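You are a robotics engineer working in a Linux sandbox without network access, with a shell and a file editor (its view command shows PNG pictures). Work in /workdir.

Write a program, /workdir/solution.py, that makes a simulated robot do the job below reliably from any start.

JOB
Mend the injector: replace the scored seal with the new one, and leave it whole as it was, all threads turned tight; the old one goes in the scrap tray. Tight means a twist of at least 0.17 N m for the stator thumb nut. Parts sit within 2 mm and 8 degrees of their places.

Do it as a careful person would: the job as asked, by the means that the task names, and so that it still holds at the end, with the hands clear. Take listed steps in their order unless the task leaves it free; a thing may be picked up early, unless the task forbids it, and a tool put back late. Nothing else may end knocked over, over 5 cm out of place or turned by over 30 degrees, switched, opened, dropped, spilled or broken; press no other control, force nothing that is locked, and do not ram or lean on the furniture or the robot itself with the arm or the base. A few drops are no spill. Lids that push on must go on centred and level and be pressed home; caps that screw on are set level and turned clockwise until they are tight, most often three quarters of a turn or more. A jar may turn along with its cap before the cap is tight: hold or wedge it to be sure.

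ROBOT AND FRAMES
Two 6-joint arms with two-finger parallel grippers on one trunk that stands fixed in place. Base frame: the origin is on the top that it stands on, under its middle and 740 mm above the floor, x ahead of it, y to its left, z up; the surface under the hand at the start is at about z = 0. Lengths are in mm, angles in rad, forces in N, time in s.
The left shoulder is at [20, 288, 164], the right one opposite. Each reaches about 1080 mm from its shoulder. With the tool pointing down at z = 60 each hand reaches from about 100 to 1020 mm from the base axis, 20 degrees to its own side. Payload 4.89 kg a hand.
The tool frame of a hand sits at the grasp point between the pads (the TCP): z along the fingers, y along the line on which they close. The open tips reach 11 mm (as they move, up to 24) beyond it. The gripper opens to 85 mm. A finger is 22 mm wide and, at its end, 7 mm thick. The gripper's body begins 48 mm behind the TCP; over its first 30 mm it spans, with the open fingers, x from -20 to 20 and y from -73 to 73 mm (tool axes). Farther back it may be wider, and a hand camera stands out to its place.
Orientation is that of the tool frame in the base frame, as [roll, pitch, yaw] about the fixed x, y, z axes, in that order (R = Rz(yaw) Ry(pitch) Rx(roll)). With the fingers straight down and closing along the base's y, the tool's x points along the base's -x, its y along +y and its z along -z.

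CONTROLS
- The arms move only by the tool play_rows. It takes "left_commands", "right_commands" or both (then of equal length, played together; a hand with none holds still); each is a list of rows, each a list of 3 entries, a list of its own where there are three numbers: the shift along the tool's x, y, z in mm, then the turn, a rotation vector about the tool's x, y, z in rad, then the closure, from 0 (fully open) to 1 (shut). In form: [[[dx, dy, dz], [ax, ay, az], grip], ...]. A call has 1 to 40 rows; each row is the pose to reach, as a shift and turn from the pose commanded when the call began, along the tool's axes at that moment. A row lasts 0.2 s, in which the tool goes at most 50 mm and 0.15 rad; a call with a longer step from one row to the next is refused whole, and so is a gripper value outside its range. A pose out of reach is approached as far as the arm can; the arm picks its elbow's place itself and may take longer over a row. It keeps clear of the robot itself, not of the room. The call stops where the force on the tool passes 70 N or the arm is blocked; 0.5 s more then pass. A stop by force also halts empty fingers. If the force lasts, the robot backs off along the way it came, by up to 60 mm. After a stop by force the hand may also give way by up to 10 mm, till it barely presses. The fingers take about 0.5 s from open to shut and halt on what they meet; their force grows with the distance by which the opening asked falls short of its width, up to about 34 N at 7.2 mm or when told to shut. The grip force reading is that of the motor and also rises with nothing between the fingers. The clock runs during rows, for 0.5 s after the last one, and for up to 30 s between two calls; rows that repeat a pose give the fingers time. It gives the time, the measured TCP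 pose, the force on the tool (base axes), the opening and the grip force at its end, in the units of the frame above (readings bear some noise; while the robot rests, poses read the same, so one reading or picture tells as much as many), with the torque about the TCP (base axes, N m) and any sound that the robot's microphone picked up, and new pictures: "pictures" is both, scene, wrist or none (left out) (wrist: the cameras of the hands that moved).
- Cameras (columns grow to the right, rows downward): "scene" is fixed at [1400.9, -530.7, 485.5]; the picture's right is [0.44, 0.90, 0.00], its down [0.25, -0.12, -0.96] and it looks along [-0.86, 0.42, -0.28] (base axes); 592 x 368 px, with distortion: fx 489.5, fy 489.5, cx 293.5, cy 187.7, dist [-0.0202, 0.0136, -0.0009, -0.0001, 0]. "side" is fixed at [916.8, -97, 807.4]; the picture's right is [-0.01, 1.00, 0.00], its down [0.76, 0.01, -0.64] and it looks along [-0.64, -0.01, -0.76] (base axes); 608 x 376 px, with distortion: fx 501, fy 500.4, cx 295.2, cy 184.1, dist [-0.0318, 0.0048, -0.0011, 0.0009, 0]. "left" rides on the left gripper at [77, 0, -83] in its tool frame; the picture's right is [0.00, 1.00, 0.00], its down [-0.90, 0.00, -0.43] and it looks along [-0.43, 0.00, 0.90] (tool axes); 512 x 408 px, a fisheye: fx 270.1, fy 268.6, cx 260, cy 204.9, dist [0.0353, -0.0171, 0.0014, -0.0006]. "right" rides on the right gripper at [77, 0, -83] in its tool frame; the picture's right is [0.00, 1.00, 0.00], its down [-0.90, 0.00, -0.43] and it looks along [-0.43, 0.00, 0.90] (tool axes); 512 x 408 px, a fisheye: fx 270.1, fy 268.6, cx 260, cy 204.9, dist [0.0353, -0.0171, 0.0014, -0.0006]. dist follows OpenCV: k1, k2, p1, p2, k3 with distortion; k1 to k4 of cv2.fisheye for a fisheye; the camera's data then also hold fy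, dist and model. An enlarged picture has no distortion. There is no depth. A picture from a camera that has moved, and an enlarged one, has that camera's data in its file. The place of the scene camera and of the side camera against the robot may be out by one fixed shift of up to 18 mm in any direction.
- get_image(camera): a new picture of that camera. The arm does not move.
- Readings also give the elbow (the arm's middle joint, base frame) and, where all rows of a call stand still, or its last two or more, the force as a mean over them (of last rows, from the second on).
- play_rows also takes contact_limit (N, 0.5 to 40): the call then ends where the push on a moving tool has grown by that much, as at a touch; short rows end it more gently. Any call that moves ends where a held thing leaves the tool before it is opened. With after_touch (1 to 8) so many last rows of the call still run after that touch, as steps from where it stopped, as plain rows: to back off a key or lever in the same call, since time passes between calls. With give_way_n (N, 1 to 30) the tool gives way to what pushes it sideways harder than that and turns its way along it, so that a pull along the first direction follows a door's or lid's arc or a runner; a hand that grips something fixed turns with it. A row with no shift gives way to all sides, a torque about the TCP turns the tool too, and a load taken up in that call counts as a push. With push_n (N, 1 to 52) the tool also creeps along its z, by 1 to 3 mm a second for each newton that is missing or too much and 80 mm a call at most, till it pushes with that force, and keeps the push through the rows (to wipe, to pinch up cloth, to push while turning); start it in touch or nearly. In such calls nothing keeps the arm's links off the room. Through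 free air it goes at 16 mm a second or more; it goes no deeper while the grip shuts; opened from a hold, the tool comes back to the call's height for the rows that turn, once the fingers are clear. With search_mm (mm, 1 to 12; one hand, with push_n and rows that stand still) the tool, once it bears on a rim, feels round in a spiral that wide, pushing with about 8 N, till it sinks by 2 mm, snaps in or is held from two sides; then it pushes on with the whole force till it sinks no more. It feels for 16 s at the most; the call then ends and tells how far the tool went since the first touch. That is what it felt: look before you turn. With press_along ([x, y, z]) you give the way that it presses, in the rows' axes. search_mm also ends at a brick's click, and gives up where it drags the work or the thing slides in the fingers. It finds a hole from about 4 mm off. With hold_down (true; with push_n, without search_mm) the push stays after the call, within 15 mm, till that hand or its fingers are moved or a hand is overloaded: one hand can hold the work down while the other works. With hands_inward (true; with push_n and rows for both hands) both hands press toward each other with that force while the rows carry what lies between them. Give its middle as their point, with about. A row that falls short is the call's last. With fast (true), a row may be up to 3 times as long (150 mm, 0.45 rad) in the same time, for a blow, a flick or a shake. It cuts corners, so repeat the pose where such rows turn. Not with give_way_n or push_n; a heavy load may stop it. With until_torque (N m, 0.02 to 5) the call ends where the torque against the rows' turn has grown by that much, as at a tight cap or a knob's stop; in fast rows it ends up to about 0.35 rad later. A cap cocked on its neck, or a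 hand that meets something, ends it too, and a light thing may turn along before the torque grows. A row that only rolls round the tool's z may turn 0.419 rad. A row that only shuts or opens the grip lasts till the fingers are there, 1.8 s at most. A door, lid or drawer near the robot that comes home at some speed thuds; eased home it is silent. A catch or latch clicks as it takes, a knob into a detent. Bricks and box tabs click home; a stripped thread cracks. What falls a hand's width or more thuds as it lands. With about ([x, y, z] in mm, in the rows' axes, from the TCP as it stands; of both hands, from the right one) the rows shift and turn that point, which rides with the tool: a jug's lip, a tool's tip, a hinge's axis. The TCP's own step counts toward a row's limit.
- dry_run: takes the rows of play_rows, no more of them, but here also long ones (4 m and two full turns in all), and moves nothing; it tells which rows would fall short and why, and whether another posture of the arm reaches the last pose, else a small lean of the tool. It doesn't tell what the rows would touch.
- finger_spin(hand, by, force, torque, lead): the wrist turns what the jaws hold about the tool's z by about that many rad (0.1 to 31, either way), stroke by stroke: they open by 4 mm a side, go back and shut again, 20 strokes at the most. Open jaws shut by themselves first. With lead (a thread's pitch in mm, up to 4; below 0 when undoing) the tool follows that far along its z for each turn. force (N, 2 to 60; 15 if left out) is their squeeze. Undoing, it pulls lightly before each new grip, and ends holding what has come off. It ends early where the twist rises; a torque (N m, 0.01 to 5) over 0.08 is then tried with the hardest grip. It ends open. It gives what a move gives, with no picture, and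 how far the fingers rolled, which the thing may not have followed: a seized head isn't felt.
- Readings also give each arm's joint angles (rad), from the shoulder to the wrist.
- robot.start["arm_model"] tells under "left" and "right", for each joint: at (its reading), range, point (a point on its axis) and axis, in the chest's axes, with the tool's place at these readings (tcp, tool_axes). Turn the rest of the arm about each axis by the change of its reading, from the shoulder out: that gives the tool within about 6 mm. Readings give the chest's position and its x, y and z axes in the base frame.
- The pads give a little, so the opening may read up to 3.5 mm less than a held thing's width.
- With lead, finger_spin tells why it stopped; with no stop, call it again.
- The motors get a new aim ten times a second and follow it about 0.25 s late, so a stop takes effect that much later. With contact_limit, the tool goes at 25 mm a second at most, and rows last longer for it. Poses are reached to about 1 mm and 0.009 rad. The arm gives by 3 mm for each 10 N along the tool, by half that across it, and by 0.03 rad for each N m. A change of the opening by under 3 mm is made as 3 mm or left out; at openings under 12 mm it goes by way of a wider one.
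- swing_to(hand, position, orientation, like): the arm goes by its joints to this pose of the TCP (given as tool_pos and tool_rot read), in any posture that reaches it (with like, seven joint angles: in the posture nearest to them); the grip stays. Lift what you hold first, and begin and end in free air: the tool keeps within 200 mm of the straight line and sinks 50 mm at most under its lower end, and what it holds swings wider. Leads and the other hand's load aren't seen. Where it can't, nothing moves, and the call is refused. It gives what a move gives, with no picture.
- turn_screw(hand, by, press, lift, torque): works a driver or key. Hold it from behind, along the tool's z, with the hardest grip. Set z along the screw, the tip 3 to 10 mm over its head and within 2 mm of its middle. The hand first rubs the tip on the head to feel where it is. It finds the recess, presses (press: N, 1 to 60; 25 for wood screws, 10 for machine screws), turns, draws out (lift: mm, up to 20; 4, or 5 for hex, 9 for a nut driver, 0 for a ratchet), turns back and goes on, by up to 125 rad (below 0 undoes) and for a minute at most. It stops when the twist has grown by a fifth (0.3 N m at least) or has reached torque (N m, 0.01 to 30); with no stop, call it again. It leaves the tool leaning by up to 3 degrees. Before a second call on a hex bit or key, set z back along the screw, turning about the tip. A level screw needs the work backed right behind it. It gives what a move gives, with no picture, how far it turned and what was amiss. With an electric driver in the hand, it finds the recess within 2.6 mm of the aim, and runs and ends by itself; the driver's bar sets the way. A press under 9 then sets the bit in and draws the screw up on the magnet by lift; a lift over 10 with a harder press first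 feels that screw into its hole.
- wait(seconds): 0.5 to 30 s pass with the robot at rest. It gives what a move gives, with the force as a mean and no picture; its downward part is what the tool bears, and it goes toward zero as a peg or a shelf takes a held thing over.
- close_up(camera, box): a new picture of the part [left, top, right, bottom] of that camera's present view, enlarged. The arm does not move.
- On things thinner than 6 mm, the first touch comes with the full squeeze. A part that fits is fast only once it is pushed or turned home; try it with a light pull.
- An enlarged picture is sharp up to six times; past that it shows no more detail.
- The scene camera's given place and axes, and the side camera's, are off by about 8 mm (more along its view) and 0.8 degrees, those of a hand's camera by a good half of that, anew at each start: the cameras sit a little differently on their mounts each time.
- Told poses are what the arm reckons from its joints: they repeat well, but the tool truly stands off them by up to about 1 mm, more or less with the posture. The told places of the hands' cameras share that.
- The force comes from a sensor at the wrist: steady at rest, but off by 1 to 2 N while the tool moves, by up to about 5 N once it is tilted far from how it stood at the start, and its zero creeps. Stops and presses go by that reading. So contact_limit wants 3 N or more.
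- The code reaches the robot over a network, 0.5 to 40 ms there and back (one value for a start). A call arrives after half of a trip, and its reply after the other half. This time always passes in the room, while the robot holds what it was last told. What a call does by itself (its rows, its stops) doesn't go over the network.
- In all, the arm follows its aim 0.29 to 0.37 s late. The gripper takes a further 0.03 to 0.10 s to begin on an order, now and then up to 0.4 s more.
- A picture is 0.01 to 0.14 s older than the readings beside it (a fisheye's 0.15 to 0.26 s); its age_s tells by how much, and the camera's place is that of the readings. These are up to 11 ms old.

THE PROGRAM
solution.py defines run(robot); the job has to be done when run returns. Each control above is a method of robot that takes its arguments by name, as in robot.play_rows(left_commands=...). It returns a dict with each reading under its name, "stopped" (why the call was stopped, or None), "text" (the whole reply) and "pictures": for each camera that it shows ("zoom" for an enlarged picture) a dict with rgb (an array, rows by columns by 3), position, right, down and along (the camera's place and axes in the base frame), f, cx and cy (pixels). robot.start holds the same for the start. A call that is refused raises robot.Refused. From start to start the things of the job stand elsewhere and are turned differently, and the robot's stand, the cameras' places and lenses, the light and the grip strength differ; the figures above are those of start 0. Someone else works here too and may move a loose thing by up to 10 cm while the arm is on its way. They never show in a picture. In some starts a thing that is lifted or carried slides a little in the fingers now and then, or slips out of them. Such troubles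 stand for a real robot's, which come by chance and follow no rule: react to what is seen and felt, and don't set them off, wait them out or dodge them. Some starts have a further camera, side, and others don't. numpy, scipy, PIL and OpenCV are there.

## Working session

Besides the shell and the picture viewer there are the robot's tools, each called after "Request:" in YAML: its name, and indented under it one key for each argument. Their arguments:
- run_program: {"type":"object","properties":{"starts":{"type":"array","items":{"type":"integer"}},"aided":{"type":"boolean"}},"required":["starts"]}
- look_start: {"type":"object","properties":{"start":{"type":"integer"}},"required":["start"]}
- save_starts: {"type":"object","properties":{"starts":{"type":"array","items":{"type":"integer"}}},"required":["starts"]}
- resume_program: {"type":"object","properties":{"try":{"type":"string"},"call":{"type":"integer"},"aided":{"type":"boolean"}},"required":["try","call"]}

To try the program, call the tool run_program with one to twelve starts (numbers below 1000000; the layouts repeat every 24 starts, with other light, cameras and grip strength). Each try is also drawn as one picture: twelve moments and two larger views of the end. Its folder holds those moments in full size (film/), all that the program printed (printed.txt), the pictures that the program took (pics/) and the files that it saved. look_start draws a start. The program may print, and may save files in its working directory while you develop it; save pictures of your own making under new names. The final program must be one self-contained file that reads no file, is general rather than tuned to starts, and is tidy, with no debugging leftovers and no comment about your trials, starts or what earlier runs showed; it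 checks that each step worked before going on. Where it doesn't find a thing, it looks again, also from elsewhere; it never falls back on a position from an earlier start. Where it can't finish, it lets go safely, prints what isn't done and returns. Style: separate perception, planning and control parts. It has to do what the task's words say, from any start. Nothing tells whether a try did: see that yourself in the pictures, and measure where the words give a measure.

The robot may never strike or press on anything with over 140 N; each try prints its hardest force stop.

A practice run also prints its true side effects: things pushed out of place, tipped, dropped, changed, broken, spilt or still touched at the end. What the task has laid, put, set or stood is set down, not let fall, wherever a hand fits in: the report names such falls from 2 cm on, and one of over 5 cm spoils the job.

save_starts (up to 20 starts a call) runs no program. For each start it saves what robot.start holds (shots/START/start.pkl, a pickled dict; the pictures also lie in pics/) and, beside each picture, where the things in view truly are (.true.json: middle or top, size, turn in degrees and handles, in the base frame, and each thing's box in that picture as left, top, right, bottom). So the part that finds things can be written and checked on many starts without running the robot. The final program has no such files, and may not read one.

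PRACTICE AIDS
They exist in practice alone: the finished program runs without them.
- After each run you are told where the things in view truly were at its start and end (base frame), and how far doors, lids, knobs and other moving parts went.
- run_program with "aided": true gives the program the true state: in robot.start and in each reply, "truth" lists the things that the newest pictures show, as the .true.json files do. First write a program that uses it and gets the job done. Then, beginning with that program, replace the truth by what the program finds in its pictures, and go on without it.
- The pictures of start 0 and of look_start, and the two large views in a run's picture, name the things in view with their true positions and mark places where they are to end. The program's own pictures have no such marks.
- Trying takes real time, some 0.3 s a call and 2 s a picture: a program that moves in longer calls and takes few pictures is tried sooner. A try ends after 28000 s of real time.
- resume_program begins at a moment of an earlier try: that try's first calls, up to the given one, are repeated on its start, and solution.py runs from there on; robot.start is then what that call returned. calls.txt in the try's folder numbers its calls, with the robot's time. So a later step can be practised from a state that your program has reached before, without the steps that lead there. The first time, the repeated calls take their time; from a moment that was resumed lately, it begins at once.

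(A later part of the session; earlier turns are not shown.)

```bash
cd /workdir && cat src/a_model.py src/b_*.py
```

```text
"""Replace the rotor seal of the injector valve.

The parts of this file, in order: dimensions and geometry, perception (pictures in, places out),
planning (places in, poses and paths out), control (poses in, robot calls out) and the job.

Lengths are in mm and angles in rad, in the base frame. A *place* is (x, y, angle) of an upright
thing. A *pose* of a hand is (x, y, z, yaw, lean): yaw is the bearing of the tool's x axis, the
camera's side, and lean turns the fingers from straight down about the line on which they close.
"""
import contextlib
import itertools
from collections import namedtuple

import cv2
import numpy as np
from scipy import ndimage
from scipy.optimize import least_squares
from scipy.spatial.transform import Rotation

# ======================================================================================
# Dimensions and geometry
# ======================================================================================

TURN = 2 * np.pi
THIRD = TURN / 3

JIG_HALF, JIG_TOP = (71.8, 57.8), 12.0
BODY_RADIUS, FACE_RADIUS, BODY_TOP = 39.0, 38.2, 62.0
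STUD_CIRCLE, STUD_RADIUS, STUD_TOP = 30.0, 3.0, 98.0
ROTOR_TOP, PIN_TOP = 67.0, 71.0
SEAL_RADIUS, SEAL_HEIGHT = 16.0, 9.0
SCORE_CIRCLES, SCORE_WIDTH = (4.8, 10.8, 12.85), 0.52
GROOVE_CIRCLE, GROOVE_WIDTH, GROOVE_SPAN = 7.96, 1.3, TURN / 6
STATOR_HEIGHT, FLANGE_HEIGHT, BOSS_RADIUS = 38.0, 22.0, 16.8
PORT_CIRCLE, PORT_RADIUS = 10.5, 2.6
NUT_RADIUS, NUT_HEIGHT, BORE_RADIUS, PITCH = 12.0, 30.0, 3.45, 1.0
STEM_RADIUS, STEM_HEIGHT = 7.0, 18.0
STATOR_TOP = BODY_TOP + STATOR_HEIGHT
NUT_FOOT = BODY_TOP + FLANGE_HEIGHT
NUT_TOP = NUT_FOOT + NUT_HEIGHT
TRAY_HALF, TRAY_FLOOR, TRAY_TOP = (65.0, 50.0), 4.0, 26.0
LEAFLET_HALF, LEAFLET_RIDGE = (210.0, 96.0), (55.0, 265.0)

SIDES = {"left": -1.0, "right": 1.0}
ARM_BASE = {"left": np.array([60.0, 420.0, 164.0]), "right": np.array([60.0, -420.0, 164.0])}
UPPER_ARM, FOREARM, WRIST_OFFSET, WRIST_LINK, TOOL_LENGTH = 425.0, 392.0, 134.0, 100.0, 242.0
ROLL_LIMIT = 2.88
FULL_OPENING, PAD_HALF_WIDTH, PAD_THICKNESS = 85.0, 11.0, 7.0
FINGER_REACH, SHUT_REACH = 22.6, 23.4   # of the tips beyond the TCP: half open, and shut
CAMERA_OFFSET = np.array([77.0, 0.0, -83.0])
UP = np.array([0.0, 0.0, 1.0])


def wrap(angle, period=TURN):
    """The equivalent of the angle that is nearest to zero."""
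    return (angle + period / 2) % period - period / 2


def bearing(angle):
    """Unit vectors in the plane."""
    return np.stack([np.cos(angle), np.sin(angle)], axis=-1)


def ring(centre, radius, count, phase=0.0):
    """Points evenly spaced on a circle."""
    return np.asarray(centre)[:2] + radius * bearing(phase + TURN * np.arange(count) / count)


def at_height(xy, z):
    """Points of the plane, lifted to a height."""
    xy = np.asarray(xy, float)[..., :2]
    return np.concatenate([xy, np.broadcast_to(z, xy.shape[:-1])[..., None]], axis=-1)


def turned(angle):
    """The rotation about the vertical."""
    cos, sin = np.cos(angle), np.sin(angle)
    return np.array([[cos, -sin, 0.0], [sin, cos, 0.0], [0.0, 0.0, 1.0]])


def placed(points, place):
    """Points of a thing's own frame, in the base frame."""
    return np.asarray(points, float) @ turned(place[2]).T + at_height(place, 0.0)


def grid(centre, half, step):
    """A square grid of points in the plane, indexed by row (y) and column (x)."""
    ticks = step * np.arange(-round(half / step), round(half / step) + 1)
    return np.stack(np.meshgrid(centre[0] + ticks, centre[1] + ticks), axis=-1)


def stud_angle(injector, index=0):
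    """The bearing of a stud from the injector's axis."""
    return injector[2] + TURN / 4 + index * THIRD


def tool_axes(pose):
    """The tool's axes, as columns, for one pose or many."""
    pose = np.asarray(pose, float)
    ahead = at_height(bearing(pose[..., 3]), 0.0)
    cos, sin = np.cos(pose[..., 4:5]), np.sin(pose[..., 4:5])
    return np.stack([cos * ahead - sin * UP, np.cross(ahead, UP), -sin * ahead - cos * UP], -1)


def other_side(side):
    return "right" if side == "left" else "left"


def heading_of(side, wrist):
    """The bearing of the arm's plane when its wrist stands over a point."""
    away = np.asarray(wrist)[..., :2] - ARM_BASE[side][:2]
    distance = np.maximum(np.linalg.norm(away, axis=-1), WRIST_OFFSET)
    offset = SIDES[side] * np.arcsin(WRIST_OFFSET / distance)
    return np.arctan2(away[..., 1], away[..., 0]) - offset


def middle_yaw(side, xy):
    """The yaw in the middle of the wrist's range, for fingers that point down at xy."""
    return heading_of(side, xy) + np.pi


def pose_of(side, stance):
    """The pose for a stance: heading, slopes of upper arm and forearm, yaw from heading, lean."""
    heading, upper, fore, twist, lean = stance
    ahead, aside, _ = turned(heading).T
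    pose = np.array([0.0, 0.0, 0.0, heading + np.pi + twist, lean])
    fingers = tool_axes(pose)[:, 2]
    link = np.cross(fingers, aside)
    out, rise = UPPER_ARM * bearing(upper) + FOREARM * bearing(fore)
    pose[:3] = (ARM_BASE[side] + out * ahead + rise * UP + SIDES[side] * WRIST_OFFSET * aside
                + WRIST_LINK * link / np.linalg.norm(link) + TOOL_LENGTH * fingers)
    return pose


class Posture:
    """The arm, elbow up, at each of a number of poses."""

    def __init__(self, side, poses):
        poses = np.atleast_2d(poses)
        self.tcp, self.axes = poses[:, :3], tool_axes(poses)
        base, fingers = ARM_BASE[side], self.axes[..., 2]
        wrist = self.tcp - TOOL_LENGTH * fingers
        heading = heading_of(side, wrist)
        ahead = at_height(bearing(heading), 0.0)
        link = np.cross(fingers, np.cross(UP, ahead))
        off_axis = np.linalg.norm(link, axis=-1)
        link /= off_axis[:, None] + 1e-9
        bend = wrist - WRIST_LINK * link
        out, rise = np.sum((bend - base) * ahead, axis=-1), bend[:, 2] - base[2]
        span = np.hypot(out, rise)
        spread = (UPPER_ARM ** 2 + span ** 2 - FOREARM ** 2) / (2 * UPPER_ARM * span)
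        slope = (np.arctan2(rise, out) + np.arccos(np.clip(spread, -1, 1)))[:, None]
        elbow = base + UPPER_ARM * (np.cos(slope) * ahead + np.sin(slope) * UP)

        roll = np.arctan2(-np.sum(link * self.axes[..., 1], -1),
                          -np.sum(link * self.axes[..., 0], -1))
        wound = poses[:, 3] - heading - np.pi
        self.roll = wound + wrap(roll - wound)
        fore = np.arctan2((bend - elbow)[:, 2], np.sum((bend - elbow) * ahead, axis=-1))
        self.stance = np.stack([heading, slope[:, 0], fore, wound, poses[:, 4]], axis=-1)
        self.reachable = ((span > 130) & (span < 800) & (off_axis > 0.3) & (slope[:, 0] < 2.7)
                          & (np.linalg.norm((wrist - base)[:, :2], axis=-1) > 175))

        aside = SIDES[side] * np.cross(UP, ahead)
        shoulder = np.broadcast_to(base, elbow.shape)
        self.links = [  # as capsules: one end, the other end, radius
            (shoulder - 130 * UP, shoulder + 20 * UP, 66),
            (shoulder + 38 * aside, shoulder + 158 * aside, 60),
            (shoulder + 138 * aside, elbow + 138 * aside, 50),
            (elbow + 147 * aside, elbow + 27 * aside, 55),
            (elbow + 7 * aside, bend - 127 * aside, 40),
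            (bend - 147 * aside, bend, 42),
            (bend - 10 * link, wrist + 10 * link, 42),
            (wrist - 20 * fingers, self.tcp - 88 * fingers, 40)]

    def arm_balls(self):
        """Balls that fill the links: centres, radii and the link of each."""
        counts = (3, 4, 9, 3, 10, 4, 4, 5)
        centres = [np.linspace(a, b, n, axis=1) for (a, b, _), n in zip(self.links, counts)]
        link = np.repeat(np.arange(len(counts)), counts)
        return np.concatenate(centres, axis=1), np.array([r for *_, r in self.links])[link], link

    def hand_balls(self, opening, load=()):
        """Balls that fill the camera, the fingers and a load: centres and radii."""
        finger = [(0, opening / 2 + 6, -10, 13), (0, opening / 2 + 14, -32, 17),
                  (0, 0.3 * opening + 28, -60, 21)]
        finger += itertools.product(np.linspace(-PAD_HALF_WIDTH, PAD_HALF_WIDTH, 5),
                                    opening / 2 + np.linspace(0, PAD_THICKNESS, 3),
                                    (FINGER_REACH, 8), (0,))
        balls = [(62, 0, -92, 24)] + [(x, s * y, z, r) for x, y, z, r in finger for s in (-1, 1)]
        balls = np.array(balls + list(load), float)
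        return self.tcp[:, None] + balls[:, :3] @ self.axes.transpose(0, 2, 1), balls[:, 3]


# ======================================================================================
# Perception
# ======================================================================================

WORK_CENTRE, WORK_HALF = (240.0, 0.0), 560.0
NEIGHBOURS = np.array([d for d in itertools.product((-1.0, 0.0, 1.0), repeat=3) if any(d)])
DIRECTIONS = NEIGHBOURS / np.linalg.norm(NEIGHBOURS, axis=1, keepdims=True)


class Picture:
    """A picture with its camera. Its colours are taken relative to the table's.

    mount corrects the camera's told place (3 shifts in mm, 3 turns in mrad, in its own axes);
    table is the table's colour in this camera, and is taken from the picture if left out.
    """

    def __init__(self, shot, mount=np.zeros(6), table=None):
        self.shot = shot
        self.set_mount(mount)
        rgb = cv2.GaussianBlur(shot["rgb"].astype(np.float32), (0, 0), 0.8)
        log = np.log(rgb + 6)
        colour = np.dstack([log[..., 0] - log[..., 2], log[..., 0] - log[..., 1], log.mean(2)])
        self.table = self._table_colour(colour) if table is None else table
        warm, red, light = np.moveaxis(colour - self.table, -1, 0)
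        hue = red / np.maximum(warm, 0.1)
        yellow = cv2.GaussianBlur(warm - 2 * red, (0, 0), 1.2)
        planes = {
            "bright": (rgb[..., 0] + 1) / 256,
            "light": log[..., 0],
            "warm": warm,
            "table": (np.abs(warm) < 0.085) & (np.abs(yellow) < 0.04) & (light > -0.75),
            "blue": (warm < -0.17) & (yellow < 0.05),
            "grey": (warm > 0.07) & (warm < 0.3) & (yellow < 0.025) & (light > -0.3),
            "cream": (warm > 0.13) & (warm < 0.42) & (yellow > 0.03) & (light > -0.6),
            "tan": (warm > 0.42) & (warm < 1.0) & (hue > 0.27) & (hue < 0.42),
            "yellowish": (warm > 0.3) & (yellow > 0.06),
            "brass": (warm > 0.8) & (hue < 0.3),
            "brown": (warm > 0.42) & (hue > 0.42) & (hue < 0.65),
            "red": (warm > 0.5) & (hue > 0.7)}
        self.planes = {name: plane.astype(np.float32) for name, plane in planes.items()}

    def set_mount(self, mount):
        told = np.stack([self.shot[name] for name in ("right", "down", "along")], axis=1)
        self.position = self.shot["position"] + told @ mount[:3]
        self.axes = told @ Rotation.from_rotvec(mount[3:] / 1000).as_matrix()

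    def _table_colour(self, colour):
        """The table is the bluest colour that covers much of the work area."""
        seen = self.read(colour, at_height(grid(WORK_CENTRE, 280, 8), 0.0)).reshape(-1, 3)
        seen = seen[seen[:, 2] > 4.0]
        levels = np.arange(-0.5, 0.2, 0.01)
        counts = np.array([np.sum(np.abs(seen[:, 0] - level) < 0.03) for level in levels])
        level = levels[np.argmax(counts > 0.3 * counts.max())]
        for _ in range(5):
            table = np.median(seen[np.abs(seen[:, 0] - level) < 0.05], axis=0)
            level = table[0]
        return table

    def project(self, points):
        """Pixel places (column, row) of points in space."""
        shot, local = self.shot, (np.asarray(points, float) - self.position) @ self.axes
        aside = np.hypot(local[..., 0], local[..., 1]) + 1e-9
        if shot.get("model") == "fisheye":
            angle = np.arctan2(aside, local[..., 2])
            radius = angle * np.polyval([*shot["dist"][::-1], 1.0], np.minimum(angle, 1.3) ** 2)
        else:
            radius = aside / np.maximum(local[..., 2], 1.0)
        focal = np.array([shot["f"], shot.get("fy", shot["f"])])
        return local[..., :2] * (radius / aside)[..., None] * focal + [shot["cx"], shot["cy"]]

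    def read(self, plane, points):
        """A plane's values where points in space appear; 0 outside the picture."""
        image = self.planes[plane] if isinstance(plane, str) else plane
        pixels = self.project(points).astype(np.float32)
        count = pixels.size // 2
        block = np.resize(pixels, (count // 1024 + 1, 1024, 2))
        values = cv2.remap(image, block, None, cv2.INTER_LINEAR).reshape((-1,) + image.shape[2:])
        return values[:count].reshape(pixels.shape[:-1] + image.shape[2:])

    def covered_by(self, centres, radii):
        """The mask of the pixels that some balls cover."""
        mask = np.zeros(self.shot["rgb"].shape[:2], np.uint8)
        for centre, radius in zip(centres, radii):
            if (centre - self.position) @ self.axes[:, 2] > radius:
                outline = self.project(centre + radius * DIRECTIONS).astype(np.int32)
                cv2.fillConvexPoly(mask, cv2.convexHull(outline), 1)
        return mask > 0


# ---- Templates: terms of (plane, points in the thing's frame, weight); the first gives seeds.

def disc(radius, z, centre=(0.0, 0.0)):
    return at_height(np.vstack([ring(centre, radius, 8), ring(centre, radius / 2, 4)]), z)


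def circle(radius, z, count=16, phase=0.0):
    return at_height(ring((0.0, 0.0), radius, count, phase), z)


def border(half, grow, z, count=6):
    """Points along the four sides of a rectangle that is grown by a margin."""
    x, y = np.add(half, grow)
    corners = [(x, -y), (x, y), (-x, y), (-x, -y), (x, -y)]
    sides = [np.linspace(a, b, 2 * count + 1)[1::2] for a, b in zip(corners, corners[1:])]
    return at_height(np.vstack(sides), z)


STUDS = ring((0.0, 0.0), STUD_CIRCLE, 3, TURN / 4)
PORTS = ring((0.0, 0.0), PORT_CIRCLE, 6)
GROOVE_ANGLES = (THIRD * np.arange(3)[:, None] - TURN / 4 + np.linspace(-0.45, 0.45, 9)).ravel()

JIG_LOOK = [("blue", border(JIG_HALF, -8, JIG_TOP), 0.8), ("grey", disc(30, BODY_TOP), 0.1),
            ("blue", border(JIG_HALF, 10, JIG_TOP), -0.8), ("table", border(JIG_HALF, 14, 0), 0.1)]
INJECTOR_LOOK = [("brass", np.vstack([disc(8, NUT_TOP - 5, stud) for stud in STUDS]), 1.0),
                 ("brass", at_height(-STUDS, NUT_TOP), -0.3)] + JIG_LOOK
TRAY_LOOK = [("red", border(TRAY_HALF, -5, TRAY_TOP), 0.6), ("red", disc(30, TRAY_TOP), 0.4),
             ("red", border(TRAY_HALF, 5, TRAY_TOP), -0.3), ("red", border(TRAY_HALF, 3, 0), -0.3),
             ("red", border(TRAY_HALF, -8, 0), 0.3)]


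def small_thing_look(plane, radius, z):
    """A patch of one colour on the table."""
    return [(plane, disc(0.7 * radius, z), 0.6), (plane, circle(radius + 14, z), -0.4),
            ("table", circle(radius + 18, z), 0.4)]


def score(picture, template, places):
    """How well a template fits at each place."""
    cos, sin = np.cos(places[:, 2:]), np.sin(places[:, 2:])
    total = 0.0
    for plane, points, weight in template:
        x, y, z = points.T
        xy = np.stack([places[:, :1] + cos * x - sin * y, places[:, 1:2] + sin * x + cos * y], -1)
        total = total + weight * picture.read(plane, at_height(xy, z)).mean(axis=1)
    return total


def places_around(place, reach, step, turns=(0.0,)):
    points = grid(place, reach, step).reshape(-1, 2)
    return np.vstack([at_height(points, place[2] + turn) for turn in turns])


def best_place(picture, template, places):
    scores = score(picture, template, places)
    return scores.max(), places[scores.argmax()]


def find_all(picture, template, period=0.0):
    """Where in the work area a template fits, as (score, place), best first.

    period is the turn after which the template repeats itself; 0 for a round one.
    """
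    plane, points, _ = template[0]
    size = np.linalg.norm(points[:, :2], axis=1).max()
    area = grid(WORK_CENTRE, WORK_HALF, 4)
    blobs = ndimage.gaussian_filter(picture.read(plane, at_height(area, points[0, 2])), size / 5)
    peaks = (blobs == ndimage.maximum_filter(blobs, 9)) & (blobs > 0.08)
    turns = np.arange(0, period, 0.2) if period else [0.0]
    nudges = np.linspace(-0.12, 0.12, 7) if period else [0.0]
    found = []
    for seed in area[peaks][np.argsort(-blobs[peaks])][:30]:
        places = places_around([*seed, 0.0], 0.6 * size, size / 6, turns)
        _, place = best_place(picture, template, places)
        places = places_around(place, max(size / 6, 6), 1.5, nudges)
        scores = score(picture, template, places)
        found.append((scores.max(), places[scores > scores.max() - 0.02].mean(axis=0)))
    return sorted(found, key=lambda hit: -hit[0])


def climb(merit, point, moves):
    """A peak of a function, as (value, point), by moves that get smaller and smaller."""
    best = merit(point)
    for scale in (1, 1 / 2, 1 / 4, 1 / 8):
        for _ in range(10):
            values = [merit(point + scale * move) for move in moves]
            if max(values) <= best:
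                break
            best, point = max(values), point + scale * moves[np.argmax(values)]
    return best, point


def find_leaflet(views, injector):
    """The place of the leaflet that stands facing the injector, or None.

    views are pairs of a picture and the mask of the robot in it.
    """
    (x, y), (ridge, top) = LEAFLET_HALF, LEAFLET_RIDGE
    panel = np.array([(-x, -y, 0), (x, -y, 0), (x, ridge, top), (-x, ridge, top)])
    foot = np.array([(-x, -y, 0), (x, -y, 0), (x, y, 0), (-x, y, 0)])
    faces = [np.vstack(np.linspace(face, np.roll(face, -1, 0), 6, endpoint=False, axis=1))
             for face in (panel, foot)]
    votes = []
    for picture, robot in views:
        planes = picture.planes
        vote = planes["cream"] - 1.5 * planes["table"] - 0.3 * planes["grey"]
        votes.append((picture, np.where(robot, np.float32(0), vote)))

    def overlap(place):
        total = 0.0
        for picture, vote in votes:
            mask = np.zeros(vote.shape, np.uint8)
            for face in faces:
                cv2.fillPoly(mask, [picture.project(placed(face, place)).astype(np.int32)], 1)
            total += cv2.mean(vote, mask)[0] * cv2.countNonZero(mask)
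        return total

    sheet = np.vstack(np.linspace(np.linspace(panel[0], panel[1], 17)[1::2],
                                  np.linspace(panel[3], panel[2], 17)[1::2], 9)[1::2])
    places = places_around([*WORK_CENTRE, 0.0], WORK_HALF, 40, np.arange(0, TURN, TURN / 24))
    away = places[:, :2] - injector[:2]
    places = places[np.abs(wrap(np.arctan2(-away[:, 0], away[:, 1]) - places[:, 2])) < 1.2]
    scores = sum(score(picture, [(vote, sheet, 1.0)], places) for picture, vote in votes)
    results = []
    for _ in range(8):
        seed = places[scores.argmax()]
        results.append(climb(overlap, seed, NEIGHBOURS * [24, 24, 24 / x]))
        near = np.linalg.norm(places[:, :2] - seed[:2], axis=1) < 90
        scores[near & (np.abs(wrap(places[:, 2] - seed[2])) < 0.6)] = -np.inf
    pixels, place = max(results, key=lambda result: result[0])
    return place if pixels > 1500 else None


def seal_in_tray(picture, tray):
    """Whether the old seal is seen on the tray's floor."""
    inside = placed([(x, y, 0) for x in range(-48, 49, 3) for y in range(-33, 34, 3)], tray)
    patch = [("brown", disc(12, TRAY_FLOOR + SEAL_HEIGHT), 1.0)]
    return best_place(picture, patch, inside)[0] > 0.7


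def bare_table(pictures, points):
    """Which points of the table's plane are seen to be bare table."""
    return np.max([p.read("table", at_height(points, 0.0)) for p in pictures], axis=0) > 0.5
```

```bash
cd /workdir && cat src/c_*.py src/e_*.py
```

```text
# ---- Outlines: terms of (plane, points, normals); the plane's value rises along the normal.
# A *fix* is a place, then the height of the outline's origin and its tilts about x and y.

def arcs(plane, centres, radius, z=0.0, angles=np.arange(32) * TURN / 32, outward=1):
    points = np.vstack([centre + radius * bearing(angles) for centre in np.atleast_2d(centres)])
    normals = np.resize(outward * bearing(angles), points.shape)
    return plane, at_height(points, z), at_height(normals, 0.0)


def sides(plane, half, z):
    normals = np.repeat(bearing(np.arange(4) * TURN / 4), 20, axis=0)
    return plane, border(half, 0, z, 20), at_height(normals, 0.0)


def spots(centres, radius, z=0.0):
    """The template of dark spots."""
    return [("bright", at_height(np.vstack([ring(c, r, 8) for c in centres]), z), weight)
            for r, weight in ((0.55 * radius, -1.0), (1.6 * radius, 1.0))]


CENTRE = np.zeros((1, 2))
Marks = namedtuple("Marks", "template outline period")

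BORE_MARKS = Marks(spots(CENTRE, BORE_RADIUS) + [("brass", circle(9, 0), 1.0)],
                   [arcs("bright", CENTRE, BORE_RADIUS, angles=np.arange(64) * TURN / 64)], 0.0)
PORT_MARKS = Marks(spots(PORTS, PORT_RADIUS), [arcs("bright", PORTS, PORT_RADIUS)], TURN / 6)
STATOR_MARKS = Marks(2 * PORT_MARKS.template + spots(STUDS, 3.4, FLANGE_HEIGHT - STATOR_HEIGHT),
                     PORT_MARKS.outline, THIRD)
GROOVE_MARKS = Marks(
    [("bright", at_height(radius * bearing(GROOVE_ANGLES), 0.0), weight) for radius, weight in
     ((GROOVE_CIRCLE, -2.0), (GROOVE_CIRCLE - 2, 1.0), (GROOVE_CIRCLE + 2, 1.0))]
    + [("tan", circle(13, 0), 1.0)],
    [arcs("bright", CENTRE, GROOVE_CIRCLE + way * GROOVE_WIDTH / 2, 0.0, GROOVE_ANGLES, way)
     for way in (-1, 1)]
    + [("bright", circle(GROOVE_CIRCLE + shift, 0, 3, way * GROOVE_SPAN / 2 - TURN / 4),
        way * circle(1, 0, 3, way * GROOVE_SPAN / 2)) for way in (-1, 1) for shift in (-.3, 0, .3)],
    THIRD)
BODY_MARKS = Marks(JIG_LOOK, [sides("warm", JIG_HALF, JIG_TOP),
                              arcs("light", CENTRE, FACE_RADIUS, BODY_TOP, outward=-1)], TURN / 2)
INJECTOR_MARKS = Marks(
    spots(STUDS, BORE_RADIUS, NUT_TOP) + spots(PORTS, PORT_RADIUS, STATOR_TOP)
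    + [("brass", np.vstack([at_height(ring(stud, 9, 8), NUT_TOP) for stud in STUDS]), 1.0)],
    [arcs("bright", STUDS, BORE_RADIUS, NUT_TOP), arcs("bright", PORTS, PORT_RADIUS, STATOR_TOP)],
    THIRD)
SCORE_MARKS = Marks(
    [("brown", circle(radius + shift, 0), weight) for radius in SCORE_CIRCLES
     for shift, weight in ((-1, 1.0), (0, -1.0), (1, 1.0))],
    [arcs("brown", CENTRE, radius + way * SCORE_WIDTH / 2, outward=way)
     for radius in SCORE_CIRCLES for way in (-1, 1)],
    0.0)


def frame_of(fix):
    """The origin and the axes of a fix."""
    tilt = Rotation.from_rotvec([fix[4], fix[5], 0.0]).as_matrix()
    return fix[[0, 1, 3]], tilt @ turned(fix[2])


def trace(picture, outline, fix, reach):
    """The rays (camera's axes) to the steepest edges near an outline, and which edges are clear."""
    origin, axes = frame_of(fix)
    steps = np.linspace(-reach, reach, 81)[:, None]
    seen, clear = [], []
    for plane, points, normals in outline:
        lines = (points[:, None] + steps * normals[:, None]) @ axes.T + origin
        values = picture.read(plane, lines)
        slopes = ndimage.gaussian_filter1d(values, 4, order=1, mode="nearest")
        seen.append(lines[np.arange(len(lines)), slopes.argmax(axis=1)])
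        clear.append((slopes.max(axis=1) > 0.0025) & (values[:, [0, -1]] != 0).all(axis=1))
    return (np.vstack(seen) - picture.position) @ picture.axes, np.concatenate(clear)


def misfit(picture, rays, outline, fix):
    """How far the traced edges lie from the outline, in mm."""
    origin, axes = frame_of(fix)
    points, normals = (np.vstack([term[i] for term in outline]) for i in (1, 2))
    eye, rays = (picture.position - origin) @ axes, rays @ picture.axes.T @ axes
    hits = eye + rays * ((points[:, 2] - eye[2]) / rays[:, 2])[:, None]
    return np.sum((hits - points) * normals, axis=1)


def measure(picture, marks, guess, height, reach, free=False, tolerance=0.2):
    """The fix of marks that lie within reach of a guess, and the share of their edges that fit.

    They are taken to be level and at the given height unless free.
    """
    template = [(plane, points + height * UP, weight) for plane, points, weight in marks.template]
    turns = np.arange(-0.5, 0.5, 0.1 / marks.period) * marks.period if marks.period else [0.0]
    step = min(reach / 12, 2.0 if marks.period else 0.6)
    _, place = best_place(picture, template, places_around(guess, reach, step, turns))
    _, place = best_place(picture, template, places_around(place, 2 * step, step / 3, turns))
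    if marks.period:
        place[2] = guess[2] + wrap(place[2] - guess[2], marks.period)
    fix = np.array([*place, height, 0.0, 0.0])
    scale = np.array([1, 1, 0.1 * bool(marks.period)] + [free * s for s in (3, 0.1, 0.1)])
    for width in tolerance * np.array([12, 8, 5, 4]):
        rays, clear = trace(picture, marks.outline, fix, width)

        def errors(change):
            gaps = misfit(picture, rays, marks.outline, fix + scale * change)
            return np.r_[gaps[clear], 0.02 * change]

        fix = fix + scale * least_squares(errors, np.zeros(6), loss="cauchy", f_scale=width / 8).x
    return fix, np.mean(clear & (np.abs(misfit(picture, rays, marks.outline, fix)) < tolerance))


def calibrate(sightings, marks, height):
    """The camera's mount and a thing's place, from (picture, free fix) pairs of the thing.

    Also gives how far the pictures then disagree, in mm.
    """
    traced = []
    for picture, fix in sightings:
        rays, clear = trace(picture, marks.outline, fix, 0.8)
        close = np.abs(misfit(picture, rays, marks.outline, fix)) < 0.2
        traced.append((picture, rays, clear & close))

    def errors(unknowns):
        fix, terms = np.r_[unknowns[6:], height, 0.0, 0.0], [0.1 * unknowns[:6]]
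        for picture, rays, keep in traced:
            picture.set_mount(unknowns[:6])
            terms.append(misfit(picture, rays, marks.outline, fix)[keep])
        return np.concatenate(terms)

    result = least_squares(errors, np.r_[np.zeros(6), sightings[-1][1][:3]])
    return result.x[:6], result.x[6:], result.fun.std()


# ---- Silhouettes, for parts that may lie anyhow

def across(axis):
    """Two unit vectors square to an axis, as rows."""
    return np.linalg.svd(axis[None])[2][1:]


def silhouette(picture, shape, centre, axis):
    """The mask of a shape: cylinders (radius, from, to) along an axis through a centre."""
    rim = ring((0.0, 0.0), 1.0, 20) @ across(axis)
    mask = np.zeros(picture.shot["rgb"].shape[:2], np.uint8)
    for radius, *ends in shape:
        pixels = picture.project(np.vstack([centre + end * axis + radius * rim for end in ends]))
        cv2.fillConvexPoly(mask, cv2.convexHull((8 * pixels).astype(np.int32)), 1, shift=3)
    return mask


def patches_of(picture, colour):
    """The mask of a colour, with its dull fringes and without specks and holes."""
    mask = picture.planes[colour]
    fringes = picture.planes["yellowish"] * (cv2.blur(mask, (31, 31)) > 0.05)
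    return ndimage.binary_fill_holes(cv2.blur(np.maximum(mask, fringes), (5, 5)) > 0.5)


def find_blob(views, near, reach):
    """The point over a patch of the bench that lies best inside all masks, or None.

    views are pairs of a picture and a mask in it.
    """
    points = np.array([at_height(grid(near, reach, 3), z) for z in range(4, 140, 3)])
    inside = np.min([picture.read(cv2.blur(mask.astype(np.float32), (65, 65)), points)
                     for picture, mask in views], axis=0)
    return points.reshape(-1, 3)[inside.argmax()] if inside.max() > 0.35 else None


def fit_shape(views, shape, centre):
    """The centre and axis at which a shape best covers the masks, and the share of overlap."""
    size = max(np.hypot(radius, end) for radius, *ends in shape for end in ends)
    views = [(picture, (mask & picture.covered_by([centre], [size + 12])).astype(np.uint8))
             for picture, mask in views]

    def overlap(point):
        axis = point[3:] / np.linalg.norm(point[3:])
        masks = [(silhouette(picture, shape, point[:3], axis), mask) for picture, mask in views]
        return np.mean([cv2.countNonZero(a & b) / (cv2.countNonZero(a | b) + 1) for a, b in masks])

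    middle = np.average([sum(ends) / 2 for _, *ends in shape], weights=[r * r for r, *_ in shape])
    seeds = sorted((np.r_[centre - middle * axis, axis] for axis in DIRECTIONS), key=overlap)
    moves = np.vstack([np.eye(6), -np.eye(6)]) * [2, 2, 3, 0.25, 0.25, 0.25]
    fit, point = max((climb(overlap, seed, moves) for seed in seeds[-5:]), key=lambda peak: peak[0])
    return point[:3], point[3:] / np.linalg.norm(point[3:]), fit


# ---- Parts

class Kind:
    """A kind of part: cylinders (radius, top) one over the other, gripped by the uppermost.

    Its centre is the middle of that cylinder. In its usual grip the TCP is at the height hold
    over its foot, and off its axis by a shift that lets the fingers pass the studs.
    """

    def __init__(self, cylinders, hold, shift, colour, marks):
        self.cylinders, self.hold, self.shift = cylinders, hold, shift
        self.colour, self.marks = colour, marks
        radii, tops = zip(*cylinders)
        bottoms = (0.0, *tops[:-1])
        self.radius, self.height, self.width = max(radii), tops[-1], 2 * radii[-1]
        self.gape, self.centre = self.width + 10, (bottoms[-1] + tops[-1]) / 2
        self.shape = [(radius, bottom - self.centre, top - self.centre)
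                      for radius, bottom, top in zip(radii, bottoms, tops)]
        self.look = small_thing_look(colour, self.radius, 0.7 * self.height)
        # The centre's height when it rests upright, on its side and upside down.
        self.rests = (self.centre, self.radius, self.height - self.centre)


NUT = Kind([(STEM_RADIUS, STEM_HEIGHT), (NUT_RADIUS, NUT_HEIGHT)], 42.5, 0.0, "brass", BORE_MARKS)
STATOR = Kind([(BODY_RADIUS, FLANGE_HEIGHT), (BOSS_RADIUS, STATOR_HEIGHT)], 48.0, 2.5, "grey",
              STATOR_MARKS)
NEW_SEAL = Kind([(SEAL_RADIUS, SEAL_HEIGHT)], 24.4, 2.5, "tan", GROOVE_MARKS)
OLD_SEAL = Kind([(SEAL_RADIUS, SEAL_HEIGHT)], 24.4, 2.5, "brown", SCORE_MARKS)

# How a part lies that may be tipped; the axis points to its top.
Lie = namedtuple("Lie", "centre angle axis")


def lie_of(kind, fix):
    """The lie of a part whose top is at a fix."""
    top, axes = frame_of(fix)
    return Lie(top - kind.rests[2] * axes[:, 2], fix[2], axes[:, 2])


def at_rest(kind, lie):
    """The nearest way for a part to rest on the table, if it lies close to one."""
    tip = np.arccos(np.clip(lie.axis[2], -1, 1)) / (TURN / 4)
    quarters, doubt = round(tip), 0.12 if kind is NUT else 0.3
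    if abs(tip - quarters) > doubt or lie.centre[2] > kind.rests[quarters] + 3:
        return lie
    level = at_height(bearing(np.arctan2(lie.axis[1], lie.axis[0])), 0.0)
    return Lie(at_height(lie.centre, kind.rests[quarters]), lie.angle, (UP, level, -UP)[quarters])


def triangulate(pictures, marks, guess, height):
    """The fix of marks near a guess, from the pictures that show them; None if none does."""
    fixes, planes, gaps, point = [], [], [], at_height(guess, height)
    for picture in pictures:
        fix, fit = measure(picture, marks, guess, height, 8, free=True)
        if fit > 0.7:
            origin, _ = frame_of(fix)
            fixes.append(fix)
            planes.append(across(origin - picture.position))
            gaps.append(planes[-1] @ (origin - point))
    if not fixes:
        return None
    x, y, z = point + np.linalg.lstsq(np.vstack(planes), np.concatenate(gaps), rcond=0.05)[0]
    return np.r_[x, y, fixes[0][2], z, np.mean(fixes, axis=0)[4:]]


def stator_lie(pictures, near):
    """The stator's lie from the first picture that shows its ports near a place, or None."""
    for picture in pictures:
        for top in np.linspace(STATOR_HEIGHT, STUD_TOP + STATOR_HEIGHT, 6):
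            fix, fit = measure(picture, STATOR.marks, near, top, 44, free=True)
            if fit > 0.6:
                return lie_of(STATOR, fix)
    return None


def small_part_lie(pictures, near, kind, twins, last_axis):
    """The lie of a nut or seal near a place, or None.

    twins are the centres of others like it. A seal on its edge is taken to face as it last did.
    """
    views = []
    for picture in pictures:
        others = picture.covered_by(twins, [kind.radius + 4] * len(twins))
        views.append((picture, patches_of(picture, kind.colour) & ~others))
        blob = find_blob(views, near, 45)
        if blob is None:
            return None
    centre, axis, fit = fit_shape(views, kind.shape, blob)
    if fit < 0.65:
        return None
    if abs(axis[2]) < 0.8:
        axis = axis if kind is NUT or axis @ last_axis > 0 else -axis
        return at_rest(kind, Lie(centre, near[2], axis))
    axis *= np.sign(axis[2])
    x, y, top = centre + kind.rests[2] * axis
    fix = triangulate([picture for picture, _ in views], kind.marks, np.r_[x, y, near[2]], top)
    if fix is None or abs(fix[3] - top) > 8:
        return at_rest(kind, Lie(centre, near[2], -axis))
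    return lie_of(kind, fix)


# ======================================================================================
# Control
# ======================================================================================

MAX_ROWS, ROLL_STEP = 40, 0.415
SIDE_GIVE = 0.12    # mm for each newton


class Mishap(Exception):
    """A step didn't go as meant; it may be tried again."""


class Hand:
    """One arm with its gripper and its camera."""

    def __init__(self, robot, side):
        self.robot, self.side, self.reply = robot, side, robot.start
        self.opening = FULL_OPENING
        self.mount, self.table = np.zeros(6), None
        self.lens = robot.start["pictures"][side]
        self.lens_tool = self.pose[:3], self.axes
        self.aim, self.aim_axes = self.pose, self.axes

    def _told(self, name):
        return np.array(self.reply[f"{self.side}_{name}"], float)

    @property
    def axes(self):
        return Rotation.from_euler("xyz", self._told("tool_rot")).as_matrix()

    @property
    def pose(self):
        axes = self.axes
        pose = np.r_[self._told("tool_pos"), np.arctan2(axes[0, 1], -axes[1, 1]),
                     np.arctan2(-axes[2, 0], -axes[2, 2])]
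        roll = -SIDES[self.side] * self._told("joint angles")[-1]
        pose[3] += TURN * np.round((roll - Posture(self.side, pose).roll[0]) / TURN)
        return pose

    @property
    def width(self):
        return float(self._told("grip_width"))

    @property
    def holds(self):
        """Whether the fingers are squeezing something."""
        return self.width > self.opening + 2.5

    @property
    def twist(self):
        """The torque with which the hand turns what it holds clockwise."""
        return -self._told("wrist_torque")[2]

    def _commands(self, rows):
        return {f"{self.side}_commands": [
            [[float(v) for v in shift], [float(v) for v in turn], float(1 - opening / FULL_OPENING)]
            for shift, turn, opening in rows]}

    def _rows(self, poses):
        """A row for each pose, with turns that run on past half a turn."""
        rows, turn, to_tool = [], np.zeros(3), self.aim_axes.T
        for pose in poses:
            short = Rotation.from_matrix(to_tool @ tool_axes(pose)).as_rotvec()
            long = short * (1 - TURN / max(np.linalg.norm(short), 1e-9))
            turn = short if np.linalg.norm(short - turn) <= np.linalg.norm(long - turn) else long
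            rows.append((to_tool @ (pose[:3] - self.aim[:3]), turn, self.opening))
        return rows

    def _play(self, rows, **options):
        """Plays rows of (shift, turn, opening); gives the reason if the call was stopped."""
        self.reply = self.robot.play_rows(**self._commands(rows), **options)
        return self.reply["stopped"]

    def _follow(self, poses, **options):
        """Goes through poses, a row for each; gives the reason if it was stopped."""
        while len(poses):
            near = [abs(pose[3] - self.aim[3]) < 2.0 for pose in poses[:MAX_ROWS]]
            count = (near + [False]).index(False)
            batch, poses = poses[:count], poses[count:]
            stopped = self._play(self._rows(batch), **options)
            self.aim, self.aim_axes = np.array(batch[-1]), tool_axes(batch[-1])
            if stopped and "on the row's line" in stopped:
                self.aim[2] = self.pose[2]
            elif stopped:
                self.aim, self.aim_axes = self.pose, self.axes
            if stopped:
                return stopped
        return None

    def move(self, *corners, opening=None):
        """Goes through free air along straight lines, and comes to rest."""
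        self.opening = self.opening if opening is None else opening
        poses = densify([self.aim, *corners], 36.0, 0.12)
        eased = [(self.aim + poses[0]) / 2, *poses, poses[-1]]
        stopped = self._follow(eased)
        error = self.pose - corners[-1]
        if stopped or np.linalg.norm(error[:3]) > 6 or np.linalg.norm(error[3:]) > 0.06:
            self.aim, self.aim_axes = self.pose, self.axes
            raise Mishap(f"the {self.side} hand didn't get there: {stopped or 'it fell short'}")

    def settle(self, pose):
        """Goes to a nearby pose as exactly as the arm can."""
        self.move(pose)
        for _ in range(2):
            error = (self.pose - pose)[:2]
            if np.linalg.norm(error) < 0.5:
                break
            self.aim[:2] += 0.7 * error
            self.move(pose)

    def feel(self, height, force, step=2.0):
        """Goes straight up or down to a height; tells whether a push of that force stopped it."""
        goal = np.r_[self.aim[:2], height, self.aim[3:]]
        stopped = self._follow(densify([self.aim, goal], step), contact_limit=force)
        if stopped and "on the row's line" not in stopped:
            raise Mishap(stopped)
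        return bool(stopped)

    def strain(self, height, aside=(0.0, 0.0)):
        """Aims up or down at a height, against whatever resists."""
        goal = np.r_[self.aim[:2] + aside, height, self.aim[3:]]
        stopped = self._follow([*densify([self.aim, goal], 1.5), goal, goal])
        if stopped:
            raise Mishap(stopped)

    def press(self, force):
        """Pushes down with a force, giving way to the sides, and eases off again."""
        for _ in range(10):
            push = self._told("ft_force")
            if push[2] > force:
                break
            self.strain(self.aim[2] - 3, SIDE_GIVE * push[:2] * (np.linalg.norm(push[:2]) > 3))
        self.strain(self.pose[2])

    def jaws(self, opening):
        self.opening = opening
        self._play([(np.zeros(3), np.zeros(3), opening)])

    def wind(self, *stages, step=ROLL_STEP, torque=None):
        """Works about the fingers' axis in one call; tells whether the torque stopped it.

        Each stage is ("jaws", opening), ("roll", yaw) or ("rise", distance).
        """
        rows, yaw, rise = [], self.aim[3], 0.0
        for action, value in stages:
            yaws = [yaw]
            if action == "jaws":
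                self.opening = value
            elif action == "rise":
                rise += value
            else:
                yaws = [*np.linspace(yaw, value, int(abs(value - yaw) / step) + 2)[1:], value]
                yaw = value
            rows += [((0, 0, -rise), (0, 0, self.aim[3] - y), self.opening) for y in yaws]
        stopped = self._play(rows, **({"until_torque": torque} if torque else {}))
        if stopped:
            self.aim, self.aim_axes = self.pose, self.axes
            if "torque grew" not in stopped:
                raise Mishap(stopped)
        else:
            self.aim_axes = self.aim_axes @ turned(self.aim[3] - yaw)
            self.aim = np.r_[self.aim[:2], self.aim[2] + rise, yaw, self.aim[4]]
        return bool(stopped)

    def can_reach(self, corners):
        """Whether the robot itself finds a path within its reach."""
        poses = densify([self.aim, *corners], 60.0, 0.4)
        poses = poses[np.linspace(0, len(poses) - 1, min(len(poses), MAX_ROWS)).astype(int)]
        return "fall short" not in self.robot.dry_run(**self._commands(self._rows(poses)))["text"]

    def wide_view(self):
        shot = self.robot.get_image(camera=self.side)["pictures"][self.side]
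        picture = Picture(shot, self.mount, self.table)
        self.table = picture.table
        return picture

    def close_view(self, target, radius):
        """An enlarged picture of what lies within a radius of a point."""
        then_tcp, then_axes = self.lens_tool
        points = np.asarray(target) + circle(radius, 0.0)
        points = (points - self.pose[:3]) @ self.axes @ then_axes.T + then_tcp
        pixels = Picture(self.lens, self.mount, self.table).project(points)
        size = np.array(self.lens["rgb"].shape[1::-1])
        half = np.clip(np.ptp(pixels, axis=0).max() / 2, 43, size.min() / 2)
        centre = np.clip((pixels.min(axis=0) + pixels.max(axis=0)) / 2, half, size - half)
        box = [int(v) for v in (*(centre - half), *(centre + half))]
        shot = self.robot.close_up(camera=self.side, box=box)["pictures"]["zoom"]
        return Picture(shot, self.mount, self.table)
```

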